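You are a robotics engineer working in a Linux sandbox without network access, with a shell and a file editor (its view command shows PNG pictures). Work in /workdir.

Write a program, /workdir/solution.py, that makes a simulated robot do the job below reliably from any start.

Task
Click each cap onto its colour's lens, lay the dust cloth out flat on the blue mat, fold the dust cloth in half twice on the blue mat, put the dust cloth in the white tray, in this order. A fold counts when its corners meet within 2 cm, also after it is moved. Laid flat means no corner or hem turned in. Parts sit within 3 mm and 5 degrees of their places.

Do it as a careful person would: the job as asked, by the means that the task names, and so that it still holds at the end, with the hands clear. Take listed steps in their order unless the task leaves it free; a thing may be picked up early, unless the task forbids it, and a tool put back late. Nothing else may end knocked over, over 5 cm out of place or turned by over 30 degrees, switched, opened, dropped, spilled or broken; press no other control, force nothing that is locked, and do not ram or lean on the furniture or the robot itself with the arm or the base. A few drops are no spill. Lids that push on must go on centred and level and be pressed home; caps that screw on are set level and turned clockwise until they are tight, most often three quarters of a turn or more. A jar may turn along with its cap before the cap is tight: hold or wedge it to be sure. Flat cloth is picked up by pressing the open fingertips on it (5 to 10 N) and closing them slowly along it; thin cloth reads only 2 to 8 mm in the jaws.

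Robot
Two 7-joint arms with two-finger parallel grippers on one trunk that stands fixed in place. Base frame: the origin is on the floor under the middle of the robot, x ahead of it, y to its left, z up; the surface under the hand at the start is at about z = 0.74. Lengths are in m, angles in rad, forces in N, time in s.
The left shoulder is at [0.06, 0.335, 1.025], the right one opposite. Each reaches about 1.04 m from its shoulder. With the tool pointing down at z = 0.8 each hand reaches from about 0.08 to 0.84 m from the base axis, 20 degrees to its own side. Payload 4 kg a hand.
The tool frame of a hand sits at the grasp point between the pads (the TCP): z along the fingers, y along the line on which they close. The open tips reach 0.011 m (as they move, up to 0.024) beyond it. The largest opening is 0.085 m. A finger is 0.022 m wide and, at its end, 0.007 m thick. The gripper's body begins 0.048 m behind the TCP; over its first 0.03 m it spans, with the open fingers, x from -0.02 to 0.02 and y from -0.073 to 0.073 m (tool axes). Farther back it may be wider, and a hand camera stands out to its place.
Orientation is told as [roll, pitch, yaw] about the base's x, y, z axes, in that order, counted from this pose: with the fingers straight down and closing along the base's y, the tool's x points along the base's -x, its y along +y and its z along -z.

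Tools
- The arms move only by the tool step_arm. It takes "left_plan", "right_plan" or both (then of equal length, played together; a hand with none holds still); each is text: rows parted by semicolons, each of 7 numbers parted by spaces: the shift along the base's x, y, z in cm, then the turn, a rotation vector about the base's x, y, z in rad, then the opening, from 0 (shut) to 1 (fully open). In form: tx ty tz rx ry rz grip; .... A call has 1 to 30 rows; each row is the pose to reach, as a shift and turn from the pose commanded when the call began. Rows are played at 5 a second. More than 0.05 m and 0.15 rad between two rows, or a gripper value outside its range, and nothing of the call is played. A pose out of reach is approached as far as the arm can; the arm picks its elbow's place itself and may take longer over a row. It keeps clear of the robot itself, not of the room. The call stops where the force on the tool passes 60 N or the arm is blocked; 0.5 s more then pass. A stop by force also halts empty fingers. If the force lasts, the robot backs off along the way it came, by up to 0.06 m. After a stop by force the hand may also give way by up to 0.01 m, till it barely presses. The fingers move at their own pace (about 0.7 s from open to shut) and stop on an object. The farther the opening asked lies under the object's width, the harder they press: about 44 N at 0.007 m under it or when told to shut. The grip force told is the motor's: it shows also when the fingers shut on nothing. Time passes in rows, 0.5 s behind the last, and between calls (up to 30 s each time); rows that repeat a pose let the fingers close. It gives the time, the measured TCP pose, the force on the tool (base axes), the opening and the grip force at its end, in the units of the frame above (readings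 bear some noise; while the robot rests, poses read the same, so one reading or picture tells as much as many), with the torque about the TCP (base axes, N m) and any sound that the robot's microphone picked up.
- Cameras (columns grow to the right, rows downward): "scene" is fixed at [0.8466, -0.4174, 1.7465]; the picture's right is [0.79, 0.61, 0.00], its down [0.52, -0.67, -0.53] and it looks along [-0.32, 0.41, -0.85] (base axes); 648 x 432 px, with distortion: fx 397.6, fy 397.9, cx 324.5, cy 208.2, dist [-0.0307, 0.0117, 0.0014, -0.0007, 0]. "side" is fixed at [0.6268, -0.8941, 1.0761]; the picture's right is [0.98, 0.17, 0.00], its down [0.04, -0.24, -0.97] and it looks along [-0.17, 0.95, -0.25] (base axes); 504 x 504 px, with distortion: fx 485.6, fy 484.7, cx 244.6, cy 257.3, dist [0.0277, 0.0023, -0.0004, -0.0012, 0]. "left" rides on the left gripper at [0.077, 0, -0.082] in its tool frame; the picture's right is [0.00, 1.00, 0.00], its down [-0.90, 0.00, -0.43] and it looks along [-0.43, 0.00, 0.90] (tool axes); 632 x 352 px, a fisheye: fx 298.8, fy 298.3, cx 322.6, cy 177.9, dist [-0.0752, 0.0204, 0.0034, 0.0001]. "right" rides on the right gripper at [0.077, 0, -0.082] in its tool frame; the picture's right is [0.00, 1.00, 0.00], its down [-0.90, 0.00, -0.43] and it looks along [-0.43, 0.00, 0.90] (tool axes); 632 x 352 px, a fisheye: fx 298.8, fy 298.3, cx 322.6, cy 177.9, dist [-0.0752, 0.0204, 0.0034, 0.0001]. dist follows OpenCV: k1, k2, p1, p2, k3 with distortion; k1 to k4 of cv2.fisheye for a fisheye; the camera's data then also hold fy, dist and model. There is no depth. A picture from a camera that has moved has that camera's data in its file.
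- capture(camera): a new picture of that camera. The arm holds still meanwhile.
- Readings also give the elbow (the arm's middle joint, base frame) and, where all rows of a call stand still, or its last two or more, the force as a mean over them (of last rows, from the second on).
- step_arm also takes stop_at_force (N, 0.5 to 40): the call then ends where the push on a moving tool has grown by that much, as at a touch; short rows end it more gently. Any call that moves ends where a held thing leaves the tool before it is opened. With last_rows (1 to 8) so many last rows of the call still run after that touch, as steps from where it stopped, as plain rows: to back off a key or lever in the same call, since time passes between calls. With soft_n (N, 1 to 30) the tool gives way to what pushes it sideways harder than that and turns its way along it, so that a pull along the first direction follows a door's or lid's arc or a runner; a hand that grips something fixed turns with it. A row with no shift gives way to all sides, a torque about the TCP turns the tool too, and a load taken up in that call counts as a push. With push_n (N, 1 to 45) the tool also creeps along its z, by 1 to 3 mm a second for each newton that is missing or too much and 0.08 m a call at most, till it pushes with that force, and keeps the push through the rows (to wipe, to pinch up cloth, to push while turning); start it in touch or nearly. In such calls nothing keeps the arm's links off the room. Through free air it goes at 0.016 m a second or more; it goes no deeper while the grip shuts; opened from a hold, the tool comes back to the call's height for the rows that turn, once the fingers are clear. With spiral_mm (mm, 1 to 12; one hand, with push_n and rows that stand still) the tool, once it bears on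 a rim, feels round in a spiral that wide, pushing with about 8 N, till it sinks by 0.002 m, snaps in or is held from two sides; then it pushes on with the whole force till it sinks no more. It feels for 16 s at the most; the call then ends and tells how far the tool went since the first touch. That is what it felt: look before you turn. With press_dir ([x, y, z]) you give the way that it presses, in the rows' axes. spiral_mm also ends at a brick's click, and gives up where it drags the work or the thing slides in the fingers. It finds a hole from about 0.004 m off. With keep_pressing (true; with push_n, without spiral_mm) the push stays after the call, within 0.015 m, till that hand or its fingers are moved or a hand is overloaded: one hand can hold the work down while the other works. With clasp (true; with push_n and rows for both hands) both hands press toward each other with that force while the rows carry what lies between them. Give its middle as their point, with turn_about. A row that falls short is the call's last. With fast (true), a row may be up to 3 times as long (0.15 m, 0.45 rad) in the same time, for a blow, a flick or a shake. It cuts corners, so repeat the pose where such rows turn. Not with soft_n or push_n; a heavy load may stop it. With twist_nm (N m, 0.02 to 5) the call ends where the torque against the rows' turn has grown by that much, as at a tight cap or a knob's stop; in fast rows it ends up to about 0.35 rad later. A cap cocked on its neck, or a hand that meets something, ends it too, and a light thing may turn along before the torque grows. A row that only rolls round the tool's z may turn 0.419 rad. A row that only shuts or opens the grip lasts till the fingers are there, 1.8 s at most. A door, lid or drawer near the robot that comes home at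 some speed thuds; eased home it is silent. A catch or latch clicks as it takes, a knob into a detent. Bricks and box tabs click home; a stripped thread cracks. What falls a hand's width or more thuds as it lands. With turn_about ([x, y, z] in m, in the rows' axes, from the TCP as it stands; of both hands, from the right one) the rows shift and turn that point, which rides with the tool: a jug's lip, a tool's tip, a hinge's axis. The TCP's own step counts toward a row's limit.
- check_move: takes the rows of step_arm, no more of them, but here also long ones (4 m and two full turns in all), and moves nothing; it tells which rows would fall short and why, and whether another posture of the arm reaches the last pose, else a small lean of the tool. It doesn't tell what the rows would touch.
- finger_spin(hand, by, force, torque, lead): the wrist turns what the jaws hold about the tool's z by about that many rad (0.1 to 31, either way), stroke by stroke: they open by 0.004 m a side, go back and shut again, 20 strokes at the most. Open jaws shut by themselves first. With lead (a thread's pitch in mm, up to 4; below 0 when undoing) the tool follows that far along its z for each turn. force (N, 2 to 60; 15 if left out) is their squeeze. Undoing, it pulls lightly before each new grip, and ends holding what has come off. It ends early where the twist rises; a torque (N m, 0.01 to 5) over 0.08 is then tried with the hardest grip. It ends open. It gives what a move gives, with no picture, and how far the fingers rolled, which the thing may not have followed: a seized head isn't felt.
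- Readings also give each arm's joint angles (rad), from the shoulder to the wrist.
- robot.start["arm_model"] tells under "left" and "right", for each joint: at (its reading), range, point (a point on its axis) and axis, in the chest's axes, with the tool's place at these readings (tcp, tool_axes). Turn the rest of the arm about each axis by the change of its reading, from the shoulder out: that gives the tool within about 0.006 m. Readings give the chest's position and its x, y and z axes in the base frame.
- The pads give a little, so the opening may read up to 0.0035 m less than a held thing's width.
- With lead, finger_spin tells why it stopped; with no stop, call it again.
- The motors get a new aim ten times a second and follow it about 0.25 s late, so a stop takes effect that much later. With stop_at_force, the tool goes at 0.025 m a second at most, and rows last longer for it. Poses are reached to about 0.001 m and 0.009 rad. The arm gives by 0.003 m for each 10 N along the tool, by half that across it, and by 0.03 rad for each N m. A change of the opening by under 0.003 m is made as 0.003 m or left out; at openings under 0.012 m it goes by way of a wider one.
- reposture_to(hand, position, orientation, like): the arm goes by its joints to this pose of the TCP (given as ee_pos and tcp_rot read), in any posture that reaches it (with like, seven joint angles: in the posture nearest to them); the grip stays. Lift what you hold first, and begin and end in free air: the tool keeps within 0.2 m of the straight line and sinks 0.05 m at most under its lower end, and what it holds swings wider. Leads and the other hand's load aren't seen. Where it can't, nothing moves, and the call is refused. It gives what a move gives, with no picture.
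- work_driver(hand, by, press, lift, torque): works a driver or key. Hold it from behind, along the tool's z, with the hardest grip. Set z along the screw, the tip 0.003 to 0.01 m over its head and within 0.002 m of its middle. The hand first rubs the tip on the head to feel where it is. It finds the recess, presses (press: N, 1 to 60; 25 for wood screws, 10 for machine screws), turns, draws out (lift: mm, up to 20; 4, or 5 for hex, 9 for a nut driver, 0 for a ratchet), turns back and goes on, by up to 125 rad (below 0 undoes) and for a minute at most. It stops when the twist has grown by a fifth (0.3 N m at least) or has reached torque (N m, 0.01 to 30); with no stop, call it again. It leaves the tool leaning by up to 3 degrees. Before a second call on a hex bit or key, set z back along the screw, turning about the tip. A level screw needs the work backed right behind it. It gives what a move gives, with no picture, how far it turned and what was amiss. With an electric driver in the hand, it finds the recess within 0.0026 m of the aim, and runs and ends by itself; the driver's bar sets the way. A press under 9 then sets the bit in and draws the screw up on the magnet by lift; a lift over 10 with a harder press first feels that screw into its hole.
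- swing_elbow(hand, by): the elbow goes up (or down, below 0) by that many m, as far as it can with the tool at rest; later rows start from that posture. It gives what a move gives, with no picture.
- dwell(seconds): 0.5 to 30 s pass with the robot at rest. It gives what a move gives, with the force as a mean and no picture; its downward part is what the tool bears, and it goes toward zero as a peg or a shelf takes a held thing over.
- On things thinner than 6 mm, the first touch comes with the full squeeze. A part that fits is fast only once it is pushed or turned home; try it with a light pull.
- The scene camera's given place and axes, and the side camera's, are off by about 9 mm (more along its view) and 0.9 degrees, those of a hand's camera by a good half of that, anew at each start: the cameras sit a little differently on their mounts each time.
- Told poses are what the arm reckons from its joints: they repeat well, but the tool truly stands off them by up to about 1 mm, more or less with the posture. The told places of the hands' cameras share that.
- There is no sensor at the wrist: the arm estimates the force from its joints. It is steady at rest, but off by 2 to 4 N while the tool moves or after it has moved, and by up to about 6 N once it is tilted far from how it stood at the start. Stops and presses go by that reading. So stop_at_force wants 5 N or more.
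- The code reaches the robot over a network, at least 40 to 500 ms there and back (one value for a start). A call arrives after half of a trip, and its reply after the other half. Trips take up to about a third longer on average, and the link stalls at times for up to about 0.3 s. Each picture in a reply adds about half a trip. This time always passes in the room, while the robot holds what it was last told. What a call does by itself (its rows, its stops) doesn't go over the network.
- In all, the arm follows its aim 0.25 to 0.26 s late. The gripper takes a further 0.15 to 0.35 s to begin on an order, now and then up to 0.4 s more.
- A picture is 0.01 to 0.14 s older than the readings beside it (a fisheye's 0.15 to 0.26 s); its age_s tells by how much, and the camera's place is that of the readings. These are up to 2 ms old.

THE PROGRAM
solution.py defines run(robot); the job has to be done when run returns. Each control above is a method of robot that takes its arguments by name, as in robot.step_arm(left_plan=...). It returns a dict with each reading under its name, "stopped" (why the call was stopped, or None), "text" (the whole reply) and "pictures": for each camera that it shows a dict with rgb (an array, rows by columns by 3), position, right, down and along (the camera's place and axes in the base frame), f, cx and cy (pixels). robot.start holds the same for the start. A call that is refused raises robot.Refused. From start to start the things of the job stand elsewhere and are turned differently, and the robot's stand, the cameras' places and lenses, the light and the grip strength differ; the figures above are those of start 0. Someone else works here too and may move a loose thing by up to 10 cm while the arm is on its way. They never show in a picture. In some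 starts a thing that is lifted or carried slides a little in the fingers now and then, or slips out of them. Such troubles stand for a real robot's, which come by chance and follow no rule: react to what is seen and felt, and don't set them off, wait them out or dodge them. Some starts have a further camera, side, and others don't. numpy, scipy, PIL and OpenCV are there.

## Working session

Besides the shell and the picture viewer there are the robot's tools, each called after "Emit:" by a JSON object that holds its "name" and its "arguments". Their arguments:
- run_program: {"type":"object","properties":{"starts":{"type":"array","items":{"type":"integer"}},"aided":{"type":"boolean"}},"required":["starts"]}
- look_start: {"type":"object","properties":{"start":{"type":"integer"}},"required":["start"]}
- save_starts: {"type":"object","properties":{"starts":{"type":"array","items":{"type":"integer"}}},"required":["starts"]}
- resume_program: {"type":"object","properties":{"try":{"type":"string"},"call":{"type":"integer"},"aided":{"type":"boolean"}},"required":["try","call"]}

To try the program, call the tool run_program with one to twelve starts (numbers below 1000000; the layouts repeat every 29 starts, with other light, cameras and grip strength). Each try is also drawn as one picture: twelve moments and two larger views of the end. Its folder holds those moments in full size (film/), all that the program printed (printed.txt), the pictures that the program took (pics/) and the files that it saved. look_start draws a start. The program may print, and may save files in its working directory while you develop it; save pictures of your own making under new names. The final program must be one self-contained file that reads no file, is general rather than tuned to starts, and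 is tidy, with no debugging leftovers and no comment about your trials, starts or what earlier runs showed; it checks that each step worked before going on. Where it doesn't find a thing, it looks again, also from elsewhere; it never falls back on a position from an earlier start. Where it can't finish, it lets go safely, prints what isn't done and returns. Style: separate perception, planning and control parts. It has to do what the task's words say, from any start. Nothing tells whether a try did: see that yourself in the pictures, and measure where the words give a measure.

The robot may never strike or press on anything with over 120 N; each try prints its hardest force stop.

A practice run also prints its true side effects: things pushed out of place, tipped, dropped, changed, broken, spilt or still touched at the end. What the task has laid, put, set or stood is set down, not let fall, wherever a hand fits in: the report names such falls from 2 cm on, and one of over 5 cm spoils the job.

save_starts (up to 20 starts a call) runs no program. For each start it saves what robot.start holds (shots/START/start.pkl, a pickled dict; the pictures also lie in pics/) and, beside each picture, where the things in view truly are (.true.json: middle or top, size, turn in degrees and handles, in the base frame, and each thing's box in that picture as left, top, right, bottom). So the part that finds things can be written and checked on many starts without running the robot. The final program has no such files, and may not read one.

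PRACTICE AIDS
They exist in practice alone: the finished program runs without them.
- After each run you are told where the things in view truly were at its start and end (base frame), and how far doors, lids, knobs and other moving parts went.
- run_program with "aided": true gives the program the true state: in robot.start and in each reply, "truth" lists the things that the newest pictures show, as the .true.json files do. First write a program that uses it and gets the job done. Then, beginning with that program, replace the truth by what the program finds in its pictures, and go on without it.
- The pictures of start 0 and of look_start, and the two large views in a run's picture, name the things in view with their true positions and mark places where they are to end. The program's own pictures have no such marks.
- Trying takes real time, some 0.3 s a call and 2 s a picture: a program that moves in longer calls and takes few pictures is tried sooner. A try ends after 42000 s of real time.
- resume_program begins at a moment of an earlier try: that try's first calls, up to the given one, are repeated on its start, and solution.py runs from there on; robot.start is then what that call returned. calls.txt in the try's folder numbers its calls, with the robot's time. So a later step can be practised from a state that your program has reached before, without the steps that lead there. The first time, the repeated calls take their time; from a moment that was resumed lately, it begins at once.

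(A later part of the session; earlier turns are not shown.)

```bash
cd /workdir && ls && wc -l src/*.py && cat mk.sh && cat exp/full.py exp/a3.py exp/c3.py
```

```text
__pycache__
dev
exp
mk.sh
montage.py
pics
pv.sh
runs
shots
solution.py
src
src_bak_049
src_bak_050
src_bak_052
src_bak_057
src_bak_071
src_bak_072
src_bak_075
src_bak_082
src_bak_085Y
src_bak_089
src_bak_090pin
src_bak_091
src_bak_123
src_bak_154
start0
v
   68 src/00_head.py
   97 src/10_see.py
  124 src/12_table.py
  172 src/14_caps.py
  168 src/16_cloth.py
   45 src/18_tray.py
  109 src/20_kin.py
   20 src/21_survey.py
   70 src/22_capplan.py
  343 src/24_clothplan.py
  119 src/30_arms.py
   37 src/35_site.py
  212 src/40_capjob.py
  315 src/50_clothjob.py
   28 src/60_run.py
   98 src/90_dev.py
 2025 total
#!/bin/bash
# mk.sh exp.py : library + experiment -> solution.py
cd /workdir; cat src/[0-8]*.py src/90_dev.py $1 > solution.py; python3 -m py_compile solution.py
python3 dev/names.py solution.py | grep -v 'self in top\|self shoulder\|self barrel\|self band'
CLOTH_TRIES=4
_run=run
def run(robot):
    try: _run(robot)
    except Exception as e:
        import traceback; log('CRASH',traceback.format_exc()[-900:])
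CLOTH_TRIES=1
def run(robot):
    try:
        A=Arms(robot); S=Site(A); save_site(A,S); W=ClothWork(A,S); DEBUG['lenient']=1
        TUNE['more'],TUNE['scale']=variant([(0.008,1.0),(0.002,1.06),(0.01,1.06)])
        log('DONE',W.finish())
    except Exception as e:
        import traceback; log('CRASH',traceback.format_exc()[-600:])
def run(robot):
    A=Arms(robot); S=Site(A); print('undone',Capping(A,S).cap_all())
```

```bash
cd /workdir && cat src/00_head.py src/10_see.py src/12_table.py
```

```text
"""Caps the lenses, spreads the dust cloth, folds it twice and puts it in the tray."""
import re
from collections import namedtuple
from contextlib import suppress

import cv2
import numpy as np
from scipy import ndimage
from scipy.spatial.transform import Rotation

HANDS = ("left", "right")
UP = np.array([0.0, 0.0, 1.0])
TABLE_Z = 0.74
MAT_Z = 0.742

DEBUG = {}  # DEV
Pose = namedtuple("Pose", "p R grip")


class Trouble(Exception):
    """A step did not go as planned."""


def unit(v):
    v = np.asarray(v, float)
    return v / np.linalg.norm(v)


def heading(angle):
    return np.array([np.cos(angle), np.sin(angle)])


def azimuth(v):
    return float(np.arctan2(v[1], v[0]))


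def wrap(angle, period=2 * np.pi):
    return (angle + period / 2) % period - period / 2


def point(xy, z):
    return np.array([xy[0], xy[1], z], float)


def turn(vector):
    return Rotation.from_rotvec(vector).as_matrix()


def turn_between(first, second):
    return Rotation.from_matrix(second @ first.T).as_rotvec()


def fit(errors, guess, spread, tolerances):
    """Least squares that ignores outliers; each value is expected within its spread of the guess."""
    guess, spread = np.array(guess, float), np.array(spread, float)
    values = guess.copy()
    for tolerance in tolerances:
        error = errors(values)
        slopes = np.column_stack([(errors(values + step) - error) * 100 for step in np.diag(spread) / 100])
        weighted = slopes.T * (0.1 * tolerance ** 2 / (tolerance ** 2 + error ** 2) ** 2)
        values -= spread * np.linalg.solve(weighted @ slopes + np.eye(len(values)),
                                           weighted @ error + (values - guess) / spread)
    return values


def narrowing(first, last, steps=12):
    return [*np.geomspace(first, last, steps), last, last]


# ---------------------------------------------------------------------------
# Perception: cameras
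# ---------------------------------------------------------------------------

# Hue range in degrees, least saturation, least brightness, and the RGB weights that bring it out.
PAINTS = {
    "purple": (250, 310, 0.16, 0.2, (0, -1, 1)),
    "red": (340, 372, 0.25, 0.25, (1, -1.3, 0.3)),
    "yellow": (43, 72, 0.36, 0.4, (0, 1, -1)),
    "green": (100, 170, 0.18, 0.15, (-1, 1, 0)),
    "blue": (205, 235, 0.44, 0.3, (-1, 0, 1)),
    "mat": (195, 245, 0.14, 0.15, (-1, 0, 1)),
    "table": (26, 100, 0.03, 0.42, (1, 0, -1)),
    "cloth": (-10, 48, 0.46, 0.2, (1, -0.2, -0.8)),
    "warm": (-25, 62, 0.18, 0.2, (1, -0.2, -0.8)),
}
CAP_COLOURS = ("purple", "red", "yellow", "green", "blue")


class View:
    """A picture and its camera, whose told place is corrected by a mount (shift and turn)."""

    def __init__(self, picture, mount):
        self.rgb = picture["rgb"]  # DEV
        self.smooth = cv2.GaussianBlur(np.float32(picture["rgb"]) / 255, (0, 0), 0.6)
        self.hsv = cv2.cvtColor(self.smooth, cv2.COLOR_RGB2HSV)
        self.mount = mount
        self.told_place = np.array(picture["position"], float)
        self.told_axes = Rotation.from_matrix(np.array([picture[k] for k in ("right", "down", "along")]).T).as_matrix()
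        self.focal = np.array([picture["f"], picture.get("fy", picture["f"])])
        self.middle = np.array([picture["cx"], picture["cy"]])
        self.matrix = np.array([[self.focal[0], 0, self.middle[0]], [0, self.focal[1], self.middle[1]], [0, 0, 1]])
        self.fisheye = picture.get("model") == "fisheye"
        self.dist = np.array(picture.get("dist", [0] * 5), float)
        value = self.hsv[..., 2]
        self.brightness = value / np.percentile(np.append(value[self.paint("table")], 0.6), 60)

    def frame(self, mount=None):
        mount = self.mount if mount is None else mount
        return self.told_place + self.told_axes @ mount[:3], self.told_axes @ turn(mount[3:])

    def bearings(self, pixels):
        """Unit rays through pixels, in the camera's own axes."""
        undistort = cv2.fisheye.undistortPoints if self.fisheye else cv2.undistortPoints
        flat = undistort(np.asarray(pixels, float).reshape(-1, 1, 2), self.matrix, self.dist).reshape(-1, 2)
        rays = np.column_stack([flat, np.ones(len(flat))])
        return rays / np.linalg.norm(rays, axis=1, keepdims=True)

    def on_level(self, bearings, z, mount=None):
        """Where rays meet the level z."""
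        place, axes = self.frame(mount)
        rays = bearings @ axes.T
        return place[:2] + rays[:, :2] * ((z - place[2]) / np.minimum(rays[:, 2:], -0.02))

    def project(self, points):
        place, axes = self.frame()
        x, y, z = np.moveaxis((np.asarray(points, float) - place) @ axes, -1, 0)
        k = self.dist
        if self.fisheye:
            radius = np.maximum(np.hypot(x, y), 1e-9)
            angle = np.minimum(np.arctan2(radius, z), 1.5)
            scale = angle * np.polyval([*k[::-1], 1], angle ** 2) / radius
            x, y = x * scale, y * scale
        else:
            x, y = x / np.maximum(z, 1e-3), y / np.maximum(z, 1e-3)
            r2 = x * x + y * y
            scale = np.polyval([k[4], k[1], k[0], 1], r2)
            x, y = (x * scale + 2 * k[2] * x * y + k[3] * (r2 + 2 * x * x),
                    y * scale + 2 * k[3] * x * y + k[2] * (r2 + 2 * y * y))
        return np.stack([x, y], -1) * self.focal + self.middle

    def paint(self, name):
        """The pixels of a named colour."""
        low, high, saturation, brightness, _ = PAINTS[name]
        hue = (self.hsv[..., 0] - low) % 360
        return (hue <= high - low) & (self.hsv[..., 1] >= saturation) & (self.hsv[..., 2] >= brightness)

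    def edges(self, name):
        """The edges of a named colour, to a fraction of a pixel."""
        return edges(self.smooth @ np.float32(PAINTS[name][4]))


def edges(level, contrast=0.08):
    """Where an image passes the middle between its highs and lows nearby."""
    window = np.ones((7, 7), np.uint8)
    high, low = cv2.dilate(level, window), cv2.erode(level, window)
    level = level - (high + low) / 2
    found = []
    for step in ((0, 1), (1, 0)):
        ahead = np.roll(level, np.negative(step), (0, 1))
        crossing = (level * ahead < 0) & (high - low > contrast) & (np.abs(level - ahead) > 0.1 * (high - low))
        rows, columns = np.nonzero(crossing[:-1, :-1])
        share = level[rows, columns] / (level[rows, columns] - ahead[rows, columns])
        found.append(np.column_stack([columns + share * step[1], rows + share * step[0]]))
    return np.vstack(found)


class Chart:
    """A square grid over a part of the table: rows along x, columns along y."""

    def __init__(self, low, high, cell):
        self.low, self.cell = np.array(low, float), cell
        self.xy = np.stack(np.meshgrid(*(np.arange(a, b, cell) for a, b in zip(low, high)), indexing="ij"), -1)

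    def draw(self, view, image, z):
        """An image of a view as it would look from straight above, were all of it at the level z."""
        pixels = view.project(np.dstack([self.xy, np.full(self.xy.shape[:2], z)])).astype(np.float32)
        return cv2.remap(image.astype(np.float32), pixels[..., 0], pixels[..., 1], cv2.INTER_LINEAR)

    def place(self, cells):
        return self.low + self.cell * np.asarray(cells, float)

    def read(self, image, xy):
        cells = np.moveaxis((np.asarray(xy, float) - self.low) / self.cell, -1, 0)
        return ndimage.map_coordinates(image.astype(np.float32), cells.reshape(2, -1), order=1).reshape(cells.shape[1:])


def grown(mask, pixels):
    size = 2 * abs(pixels) + 1
    change = cv2.dilate if pixels > 0 else cv2.erode
    return change(mask.astype(np.uint8), cv2.getStructuringElement(cv2.MORPH_ELLIPSE, (size, size))) > 0


def patches(mask, least=1):
    """The connected parts of a mask, the largest first."""
    count, labels, stats, _ = cv2.connectedComponentsWithStats(mask.astype(np.uint8))
    sizes = stats[1:, cv2.CC_STAT_AREA]
    return [labels == k + 1 for k in np.argsort(-sizes) if sizes[k] >= least]


def within(mask, pixels):
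    columns, rows = np.round(pixels).astype(int).T
    return mask[rows.clip(0, mask.shape[0] - 1), columns.clip(0, mask.shape[1] - 1)]


# ---------------------------------------------------------------------------
# Perception: the mat and the cameras' mounts
# ---------------------------------------------------------------------------

class Rectangle(namedtuple("Rectangle", "x y yaw length width")):
    @property
    def middle(self):
        return np.array([self.x, self.y])

    @property
    def axes(self):
        return np.array([heading(self.yaw), heading(self.yaw + np.pi / 2)])

    @property
    def corners(self):
        signs = np.array([[-1, -1], [1, -1], [1, 1], [-1, 1]])
        return self.middle + (signs * [self.length / 2, self.width / 2]) @ self.axes

    def outside(self, xy):
        """How far points lie outside it; below 0 inside."""
        return (np.abs((xy - self.middle) @ self.axes.T) - [self.length / 2, self.width / 2]).max(-1)

    @classmethod
    def around(cls, xy):
        """The smallest one round some points, with its length along the side nearest to x."""
        middle, size, degrees = cv2.minAreaRect(np.float32(xy) * 1000)
        quarters = round(degrees / 90)
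        length, width = size[::-1] if quarters % 2 else size
        return cls(middle[0] / 1000, middle[1] / 1000, np.radians(degrees - 90 * quarters), length / 1000, width / 1000)


def rough_mat(views):
    """The largest area of the mat's colour that the views show on the table."""
    chart = Chart((0.3, -0.9), (1.1, 0.9), 0.005)
    seen = np.max([chart.draw(view, grown(view.paint("mat"), -1), MAT_Z) for view in views], 0) > 0.5
    found = patches(grown(grown(seen, -3), 3), 2000)
    if not found:
        raise Trouble("the blue mat is not in sight")
    return Rectangle.around(chart.xy[found[0]])


def mat_border(view, mat):
    """Rays to where the mat meets the bare table."""
    pixels = view.edges("mat")
    beside_table = grown(grown(view.paint("table"), -1), 4) & ~grown(grown(view.paint("cloth"), -1), 5)
    pixels = pixels[within(grown(grown(view.paint("mat"), -2), 5) & beside_table, pixels)]
    rays = view.bearings(pixels)
    xy = view.on_level(rays, MAT_Z)
    place = view.frame()[0]
    steep = np.linalg.norm(xy - place[:2], axis=1) < 1.4 * (place[2] - MAT_Z)
    return rays[steep & (np.abs(mat.outside(xy)) < 0.04)][::2]


def calibrate(views, mat, doubt=0.01):
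    """Fits one camera's mount so that all its views agree on a mat, known to within some doubt; gives the mat."""
    borders = [mat_border(view, mat) for view in views]

    def errors(guess):
        mount, shape = guess[:6], Rectangle(*guess[6:])
        gaps = [np.minimum(*(shape.outside(view.on_level(rays, z, mount)) for z in (TABLE_Z, MAT_Z)))
                for view, rays in zip(views, borders)]
        return np.concatenate(gaps)

    spread = [0.005, 0.005, 0.008] + [0.009] * 3 + [doubt * share for share in (1, 1, 2, 1.5, 1.5)]
    guess = fit(errors, [0] * 6 + list(mat), spread, narrowing(0.02, 0.001))
    views[0].mount[:] = guess[:6]
    DEBUG.update(cal=np.median(np.abs(errors(guess))), n=[len(b) for b in borders])  # DEV
    return Rectangle(*guess[6:])



def table_front(views, mat):
    """The x of the table's front edge: where the colour next changes on the way from the mat to the robot."""
    front = mat.x - mat.length / 2
    chart = Chart((front - 0.07, mat.y - mat.width / 2), (front - 0.003, mat.y + mat.width / 2), 0.001)
    change = 0
    for view in views:
        place = view.frame()[0]
        if abs(place[0] - front) < place[2] - TABLE_Z:
            seen = chart.draw(view, view.smooth, TABLE_Z)
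            on_table = (chart.draw(view, view.paint("table"), TABLE_Z)[-5:] > 0.99).all(0) & seen.any(2).all(0)
            steps = np.linalg.norm(ndimage.gaussian_filter1d(seen, 1, axis=0, order=1), axis=2)
            change = change + np.minimum(steps[:, on_table], 0.02).sum(1)
    DEBUG["front"] = change  # DEV
    return chart.low[0] + chart.cell * np.argmax(change[:-4]) if np.max(change) > 1 else None
```

```bash
cd /workdir && cat src/14_caps.py src/16_cloth.py src/18_tray.py
```

```text
# ---------------------------------------------------------------------------
# Perception: caps and lenses
# ---------------------------------------------------------------------------

CAP_HEIGHT = 0.012
EDGE_SHADE = 0.001
Cap = namedtuple("Cap", "xy radius")


def off_cylinder(view, rays, xy, radius, bottom, top):
    """How far rays pass outside an upright cylinder; below 0 where they hit it."""
    first, last = view.on_level(rays, top), view.on_level(rays, bottom)
    way = last - first
    share = (((xy - first) * way).sum(1) / np.maximum((way * way).sum(1), 1e-12)).clip(0, 1)
    return np.linalg.norm(first + share[:, None] * way - xy, axis=1) - radius


def fit_cap(view, pixels, middle, radius, play):
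    """The cap at a known level whose outline some edge pixels follow, and how much of it they cover."""
    rays = view.bearings(pixels)

    def errors(guess):
        return off_cylinder(view, rays, guess[:2], guess[2], middle[2], middle[2] + CAP_HEIGHT)

    found = fit(errors, [*middle[:2], radius], [0.01, 0.01, play], narrowing(0.008, 0.0008, 8))
    on_outline = view.on_level(rays[np.abs(errors(found)) < 0.001], middle[2] + CAP_HEIGHT / 2) - found[:2]
    sectors = np.bincount((np.arctan2(*on_outline.T) % (2 * np.pi) * 12 / np.pi).astype(int), minlength=24)
    return Cap(found[:2], found[2] + EDGE_SHADE), np.mean(sectors >= 2)


def find_caps(view, colour, lenses):
    """The round, cap-sized things of a colour that lie on the table, the roundest first."""
    found = []
    pixels = view.edges(colour)
    for patch in patches(view.paint(colour), 60):
        patch = ndimage.binary_fill_holes(patch)
        rim = pixels[within(grown(patch, 3) & ~grown(patch, -3), pixels)]
        if len(rim) < 30:
            continue
        rays = view.bearings(rim)
        outline = view.on_level(rays, TABLE_Z + CAP_HEIGHT)
        on_lens = any(np.mean(np.minimum(*lens.off_parts(view, rays)) < 0.004) > 0.5 for lens in lenses)
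        if on_lens or not 0.02 < np.ptp(outline, axis=0).max() < 0.075:
            continue
        cap, covered = fit_cap(view, rim, point(outline.mean(0), TABLE_Z), 0.018, 0.01)
        if 0.012 < cap.radius < 0.025 and covered > 0.7:
            found.append((-covered, len(found), cap))
    return [cap for _, _, cap in sorted(found)]


def cap_near(view, colour, middle, radius):
    """Where a cap is that should have the middle of its underside near a point, or None."""
    def near(pixels, margin):
        rays = view.bearings(pixels)
        return pixels[off_cylinder(view, rays, middle[:2], radius, middle[2], middle[2] + CAP_HEIGHT) < margin]

    painted = near(np.argwhere(view.paint(colour))[:, ::-1], 0) if view.paint(colour).any() else []
    rim = near(view.edges(colour), 0.01)
    if len(painted) < 200 or len(rim) < 60:
        return None
    cap, covered = fit_cap(view, rim, middle, radius - EDGE_SHADE, 0.0003)
    DEBUG["held"] = "%d %.2f" % (len(painted), covered)  # DEV
    return point(cap.xy, middle[2]) if covered > 0.35 else None


def clutter(views, chart):
    """Where none of the views shows bare table."""
    bare = np.zeros(chart.xy.shape[:2], bool)
    for view in views:
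        seen = chart.draw(view, view.smooth, TABLE_Z)
        tint = seen / np.maximum(seen.sum(2, keepdims=True), 1e-6)
        likely = chart.draw(view, view.paint("table"), TABLE_Z) > 0.99
        if likely.sum() > 500:
            bare |= likely & (np.linalg.norm(tint - np.median(tint[likely], axis=0), axis=2) < 0.035)
    return grown(grown(~bare, -1), 1)


class Lens(namedtuple("Lens", "x y shoulder band barrel band_height barrel_height")):
    """A coloured band, whose top is the shoulder, with the narrower dark barrel standing on it."""

    @property
    def xy(self):
        return np.array([self.x, self.y])

    @property
    def top(self):
        return self.shoulder + self.barrel_height

    def off_parts(self, view, rays):
        return (off_cylinder(view, rays, self.xy, self.band, self.shoulder - self.band_height, self.shoulder),
                off_cylinder(view, rays, self.xy, self.barrel, self.shoulder, self.top))


def rough_lens(views, colour, chart, allowed):
    """The ring of a colour, dark within and bare without, on which the views agree best."""
    masks = [np.dstack([view.paint(colour), (view.brightness < 0.7) & ~view.paint("table"), view.paint("table")])
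             for view in views]
    offset = np.hypot(*np.mgrid[-16:17, -16:17]) * chart.cell
    best = (0.03, None)
    for z in np.arange(TABLE_Z + 0.02, TABLE_Z + 0.07, 0.005):
        coloured, dark, bare = cv2.split(np.mean([chart.draw(view, mask, z) for view, mask in zip(views, masks)], 0))
        for radius in (0.012, 0.014, 0.016, 0.018, 0.02, 0.022):
            ring, disc, beyond = (np.float32(part) / part.sum() for part in (
                np.abs(offset - radius) < 0.002, offset < radius - 0.003, np.abs(offset - radius - 0.006) < 0.002))
            score = (cv2.filter2D(coloured, -1, ring) * cv2.filter2D(dark, -1, disc) ** 2
                     * cv2.filter2D(bare, -1, beyond) * allowed)
            if score.max() > best[0]:
                xy = chart.place(np.unravel_index(score.argmax(), score.shape))
                best = (score.max(), Lens(*xy, z, radius + 0.002, radius - 0.002, 0.006, 0.01))
    DEBUG.setdefault("ring", []).append(best[0])  # DEV
    return best[1]


def fit_lens(views, colour, lens, spread):
    """The lens whose band and barrel match the edges of its colour."""
    for inward, loose in ((0.004, 0.004), (0.001, 0.0015)):
        borders = []
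        for view in views:
            pixels = view.edges(colour)
            rays = view.bearings(pixels[within(grown(view.paint(colour), 2), pixels)])
            band, barrel = lens.off_parts(view, rays)
            borders.append(rays[(band < inward + 0.002) & (barrel > -inward)])

        def errors(guess):
            band, barrel = np.hstack([Lens(*guess).off_parts(view, rays) for view, rays in zip(views, borders)])
            return np.where(np.abs(band) < np.abs(barrel), band, barrel)

        lens = Lens(*fit(errors, lens, spread, narrowing(loose, 0.001, 8)))
    DEBUG["lens"] = (np.median(np.abs(errors(lens))), len(errors(lens)))  # DEV
    return lens


def find_lenses(views, chart, mat):
    """The lenses by colour. Blue comes last, as the glass of every lens is bluish."""
    found = {}
    allowed = mat.outside(chart.xy) > 0.015
    for colour in CAP_COLOURS:
        lens = rough_lens(views, colour, chart, allowed)
        if lens:
            found[colour] = fit_lens(views, colour, lens, [0.004, 0.004, 0.008, 0.003, 0.003, 0.001, 0.001])
            allowed &= np.linalg.norm(chart.xy - lens.xy, axis=2) > 0.035
    return found


def agreed_cap(views, colour, lenses):
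    """The cap that most of the views show at one place; of equals, the one seen last."""
    sightings = [cap for view in views[::-1] for cap in find_caps(view, colour, lenses)]
    if not sightings:
        return None
    alike = max(([other for other in sightings if np.linalg.norm(other.xy - cap.xy) < 0.008] for cap in sightings), key=len)
    return Cap(np.median([cap.xy for cap in alike], 0), np.median([cap.radius for cap in alike]))


def cap_seat(view, colour, lens):
    """Whether a lens, seen from near by and aslant, is "bare" or has its cap "proud" or "home"."""
    top = cap_near(view, colour, point(lens.xy, lens.shoulder), lens.band)
    facing = azimuth(view.frame()[0][:2] - lens.xy)

    def flank(angle):
        heights = lens.shoulder + np.arange(-0.002, 0.009, 0.0005)
        side = lens.xy + lens.band * heading(facing + angle)
        values = ndimage.uniform_filter1d(within(view.brightness, view.project([point(side, z) for z in heights])), 3)
        return values.min() / values.max()

    lid = view.project([point(lens.xy + 0.5 * lens.band * heading(k), lens.top + 0.003) for k in range(6)])
    bright, closed = np.median(within(view.brightness, lid)), [flank(angle) for angle in (-0.8, 0, 0.8)]
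    DEBUG["seat"] = (top is not None and top[:2] - lens.xy, "bright %.2f closed %.2f %.2f %.2f" % (bright, *closed))  # DEV
    if top is None or max(closed) < 0.5 and bright < 0.6:
        return "bare"
    return "home" if min(closed) > 0.5 else "proud"



# ---------------------------------------------------------------------------
# Perception: the cloth
# ---------------------------------------------------------------------------

CLOTH_SIZE = np.array([0.398, 0.298])
HALF_SIZE = CLOTH_SIZE / [2, 1]
QUARTER_SIZE = CLOTH_SIZE / 2
HALF_PLAY = 0.006
QUARTER_PLAY = 0.015
# A corner of an outline: the azimuths of its edges, counter-clockwise ahead and behind, and how far from square it is.
Corner = namedtuple("Corner", "xy ahead behind flaw")


def cloth_and_bare(view, mat):
    """The pixels that show the cloth, and those that show what it lies on. On the mat, all that is warm is cloth."""
    rows, columns = view.hsv.shape[:2]
    coarse = view.on_level(view.bearings(np.mgrid[2:columns:4, 2:rows:4].T), MAT_Z)
    on_mat = cv2.resize(mat.outside(coarse).reshape(-1, (columns + 1) // 4), (columns, rows)) < -0.006
    blue = view.paint("mat")
    lit = view.hsv[..., 2] > 0.7 * np.median(np.append(view.hsv[..., 2][blue & on_mat], 0.4))
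    table = view.paint("table") & (view.hsv[..., 1] < 0.33) & ~on_mat
    return view.paint("cloth") | view.paint("warm") & on_mat & lit, (blue | table) & lit


def cloth_rim(view, mat):
    """The exact points where a view shows the cloth ending on what it lies on."""
    cloth, bare = cloth_and_bare(view, mat)
    pixels = view.edges("cloth")
    pixels = pixels[within(grown(cloth, 3) & grown(bare, 4), pixels)]
    return view.on_level(view.bearings(pixels), MAT_Z + 0.002) if len(pixels) else np.zeros((0, 2))


def off_middle(view, mat, xy, outward):
    """How far a place near an edge of the cloth is from that edge's middle; 0 where its ends do not show."""
    rim = cloth_rim(view, mat)
    out, along = Rectangle(0, 0, outward, 0, 0).axes @ (rim[mat.outside(rim) < -0.015] - xy).T
    ends = [along[(np.abs(out + 0.012) < 0.016) & (way * along > 0.08)] for way in (1, -1)]
    DEBUG["ends"] = [np.median(end) for end in ends if len(end)]  # DEV
    return abs(np.mean([np.median(end) for end in ends])) if min(map(len, ends)) > 5 else 0


def lower_corner(view, mat, near, axes):
    """Where an edge of the lying cloth ends, also in shadow, or None. The axes point inward: across the edge, and along it."""
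    red, _, blue = np.moveaxis(view.smooth, -1, 0)
    warmth = (red - blue) / (red + blue + 0.05)
    mat_warmth, mat_red = (np.median(np.append(level[view.paint("mat")], 0)) for level in (warmth, red))
    cloth, bare = (warmth > mat_warmth + 0.3) & (red > 0.7 * mat_red), warmth < mat_warmth + 0.08
    pixels = edges(warmth, 0.2)
    pixels = pixels[within(grown(cloth, 3) & grown(grown(bare, -1), 4), pixels)]
    rim = view.on_level(view.bearings(pixels), MAT_Z + 0.003) if len(pixels) else pixels
    rim = (rim[mat.outside(rim) < -0.005] - near) @ axes.T
    x, y = rim[np.all(np.abs(rim - [0, 0.025]) < [0.03, 0.06], axis=1)].T
    if len(x) < 50:
        return None
    inward, slope = fit(lambda values: x - values[0] - values[1] * y, [0, 0], [0.02, 0.2], narrowing(0.02, 0.001))
    along = y[np.abs(x - inward - slope * y) < 0.005]
    if len(along) < 40:
        return None
    end = along.min() + 0.002
    return near + [inward + slope * end, end] @ axes


class Outline:
    """The cloth's outline from above, as some views agree on it."""

    def __init__(self, views, mat):
        self.mat = mat
        self.chart = chart = Chart(mat.middle - [0.36, 0.42], mat.middle + [0.26, 0.62], 0.002)
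        drawn = np.max([chart.draw(view, np.dstack(cloth_and_bare(view, mat)), MAT_Z) for view in views], 0)
        found = patches(grown(grown((drawn[..., 0] > 0.3) & (drawn[..., 1] < 0.8), -1), 1), 1500)
        if not found:
            raise Trouble("the cloth is not in sight")
        self.mask = ndimage.binary_fill_holes(grown(grown(found[0], 2), -2))
        self.area = self.mask.sum() * chart.cell ** 2
        self.depths = chart.cell * np.where(self.mask, ndimage.distance_transform_edt(self.mask) - 0.5,
                                            0.5 - ndimage.distance_transform_edt(~self.mask))
        cells = max(cv2.findContours(np.uint8(self.mask), cv2.RETR_EXTERNAL, cv2.CHAIN_APPROX_NONE)[0], key=len)
        self.border = evenly(chart.place(cells[:, 0, ::-1]), chart.cell)
        rim = np.vstack([cloth_rim(view, mat) for view in views])
        self.rim = rim[np.abs(self.depth(rim)) < 0.005]

    def depth(self, xy):
        """How far points lie inside the outline; below 0 outside."""
        charted = np.clip(xy, self.chart.xy[1, 1], self.chart.xy[-2, -2])
        return self.chart.read(self.depths, charted) - np.linalg.norm(xy - charted, axis=-1)

    def corners(self):
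        """The outline's points that may be corners of the cloth, in counter-clockwise order."""
        ahead, behind = (np.roll(self.border, shift, 0) - self.border for shift in (-10, 10))
        angles = (np.arctan2(*behind.T[::-1]) - np.arctan2(*ahead.T[::-1])) % (2 * np.pi)
        sharpest = (angles == ndimage.minimum_filter1d(angles, 17, mode="wrap")) & (angles < 2.25)
        found = []
        for index in np.nonzero(sharpest)[0]:
            sides = [line_through(self.border[(index + way * np.arange(3, 15)) % len(angles)]) for way in (1, -1)]
            (first, ahead, bent), (second, behind, more_bent) = sides
            share = np.linalg.lstsq(np.array([ahead, -behind]).T, second - first, rcond=None)[0][0]
            xy = first + share * ahead
            if np.linalg.norm(xy - self.border[index]) > 0.008:
                xy = self.border[index]
            skew = abs(wrap(azimuth(behind) - azimuth(ahead) - np.pi / 2))
            found.append(Corner(xy, azimuth(ahead), azimuth(behind), skew + 200 * (bent + more_bent)))
        return found

    def sheet(self, size, guess=None, beyond=0.0):
        """The rectangle of about this size that fits the part of the outline beyond some x."""
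        guess = guess or Rectangle.around(self.border)
        rim = self.rim[self.rim[:, 0] > beyond]
        return Rectangle(*fit(lambda values: Rectangle(*values).outside(rim), [*guess[:3], *size],
                              [0.02, 0.02, 0.1, 0.01, 0.01], narrowing(0.02, 0.002)))

    def corner_near(self, xy, radius, flaw=9.0):
        """The squarest corner near a place, or None."""
        near = [corner for corner in self.corners() if np.linalg.norm(corner.xy - xy) < radius and corner.flaw < flaw]
        return min(near, key=lambda corner: corner.flaw, default=None)

    def least_spans(self, corners):
        """The least length and the least width between facing points of the edges that join four corners."""
        count = len(self.border)
        ends = [np.linalg.norm(self.border - xy, axis=1).argmin() for xy in corners]
        sides = [self.border[np.int32(first + np.linspace(0.04, 0.96, 24) * ((last - first) % count)) % count]
                 for first, last in zip(ends, np.roll(ends, -1))]
        return np.array([np.linalg.norm(sides[k] - sides[k + 2][::-1], axis=1).min() for k in (1, 0)])

    def flat_corners(self):
        """The cloth's corners if it lies flat on the mat, lengthwise, with nothing turned in; else None."""
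        corners = [self.corner_near(xy, 0.025, 0.55) for xy in self.sheet(CLOTH_SIZE).corners]
        DEBUG["flat"] = ["%.2f" % k.flaw if k else "-" for k in corners]  # DEV
        if None in corners:
            return None
        corners = np.array([corner.xy for corner in corners])
        DEBUG["flat"] += [self.least_spans(corners), self.mat.outside(corners).max()]  # DEV
        flat = np.all(self.least_spans(corners) > CLOTH_SIZE - [0.008, 0.012]) and self.mat.outside(corners).max() < 0.002
        return corners if flat else None

    def fits(self, sheet, size, play, beyond=0.0):
        """Whether, within some play, a sheet fitted to the outline has the size that it should and nothing juts out from it."""
        off = sheet.outside(self.rim[self.rim[:, 0] > beyond])
        DEBUG["fits"] = (np.array(sheet[3:]) - size, np.percentile(off, [2, 10, 50, 90, 98]), len(off))  # DEV
        return len(off) > 50 and np.all(np.abs(sheet[3:] - size) < play) and np.percentile(off, 96) < play

    def matches(self, view, xy, radius):
        """Whether a later view, also one from close by, shows the cloth round a place as it was."""
        cloth, bare = (mask[::4, ::4].ravel() for mask in cloth_and_bare(view, self.mat))
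        rays = view.bearings(np.argwhere(np.ones(view.hsv[::4, ::4, 0].shape))[:, ::-1] * 4)
        depths = [self.depth(view.on_level(rays, MAT_Z + height)) for height in (0, 0.01, 0.02, 0.03)]
        near = np.linalg.norm(view.on_level(rays, MAT_Z) - xy, axis=1) < radius
        wrong = cloth & (np.max(depths, 0) < -0.007) | bare & (depths[0] > 0.007)
        DEBUG["match"] = "%.3f" % ((wrong & near).sum() / ((cloth | bare) & near).sum())  # DEV
        return (wrong & near).sum() < 0.03 * ((cloth | bare) & near).sum()


def evenly(loop, spacing):
    """A closed line smoothed, turned counter-clockwise and evenly spaced."""
    loop = ndimage.gaussian_filter1d(loop, 1, axis=0, mode="wrap")
    if cv2.contourArea(np.float32(loop), oriented=True) < 0:
        loop = loop[::-1]
    loop = np.vstack([loop, loop[:1]])
    way = np.append(0, np.cumsum(np.linalg.norm(np.diff(loop, axis=0), axis=1)))
    return np.column_stack([np.interp(np.arange(0, way[-1], spacing), way, values) for values in loop.T])


def line_through(points):
    """The middle of some points, their direction from the first to the last, and their scatter across it."""
    middle = points.mean(0)
    _, spreads, (way, _) = np.linalg.svd(points - middle)
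    return middle, way * np.sign(way @ (points[-1] - points[0])), spreads[1] / np.sqrt(len(points))


# ---------------------------------------------------------------------------
# Perception: the tray
# ---------------------------------------------------------------------------

TRAY_SIZE = (0.265, 0.215)
TRAY_FLOOR_Z = 0.744
TRAY_RIM_Z = 0.77


def whiteness(view, mat):
    """How much less yellow than the table round the mat each pixel is; 0 for what is dark, blue or orange."""
    red, green, blue = cv2.split(view.smooth + 0.01)
    tint = np.log(2 * blue / (red + green))
    chart = Chart(mat.middle - 0.3, mat.middle + 0.3, 0.004)
    strip = (np.abs(mat.outside(chart.xy) - 0.009) < 0.004) & (chart.draw(view, view.paint("table"), TABLE_Z) > 0.99)
    if strip.sum() < 20:
        return np.zeros_like(tint)
    tint -= np.median(chart.draw(view, tint, TABLE_Z)[strip])
    return tint.clip(0) * (tint < 0.5) * (view.brightness > 0.55)


def find_tray(view, mat):
    """The white box beside the mat, and the share of its outline that the view confirms."""
    white = whiteness(view, mat)
    chart = Chart(mat.middle + [-0.28, 0.1], mat.middle + [0.28, 0.75], 0.004)
    seen = (chart.draw(view, white, TRAY_RIM_Z) > 0.1) & (mat.outside(chart.xy) > 0)
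    found = patches(grown(grown(seen, -3), 3), 0.3 * np.prod(TRAY_SIZE) / chart.cell ** 2)
    if not found:
        return None, 0
    rough = Rectangle.around(chart.xy[found[0]])
    pixels = edges(np.minimum(white, 0.25), 0.09)
    pixels = pixels[within(grown(view.paint("table") & (white < 0.06), 3), pixels)]
    rays = view.bearings(pixels)
    rays = rays[np.abs(rough.outside(view.on_level(rays, TRAY_RIM_Z))) < 0.05]
    levels = [view.on_level(rays, z) for z in np.linspace(TABLE_Z, TRAY_RIM_Z, 4)]

    def errors(guess):
        return np.min([Rectangle(*guess).outside(xy) for xy in levels], 0)

    tray = Rectangle(*fit(errors, [*rough[:3], *TRAY_SIZE], [0.03, 0.03, 0.1, 0.001, 0.001], narrowing(0.03, 0.002)))
    confirmed = levels[-1][np.abs(errors(tray)) < 0.004] - tray.middle
    sectors = np.bincount((np.arctan2(*confirmed.T) % (2 * np.pi) * 12 / np.pi).astype(int), minlength=24)
    return tray, np.mean(sectors >= 4)
```

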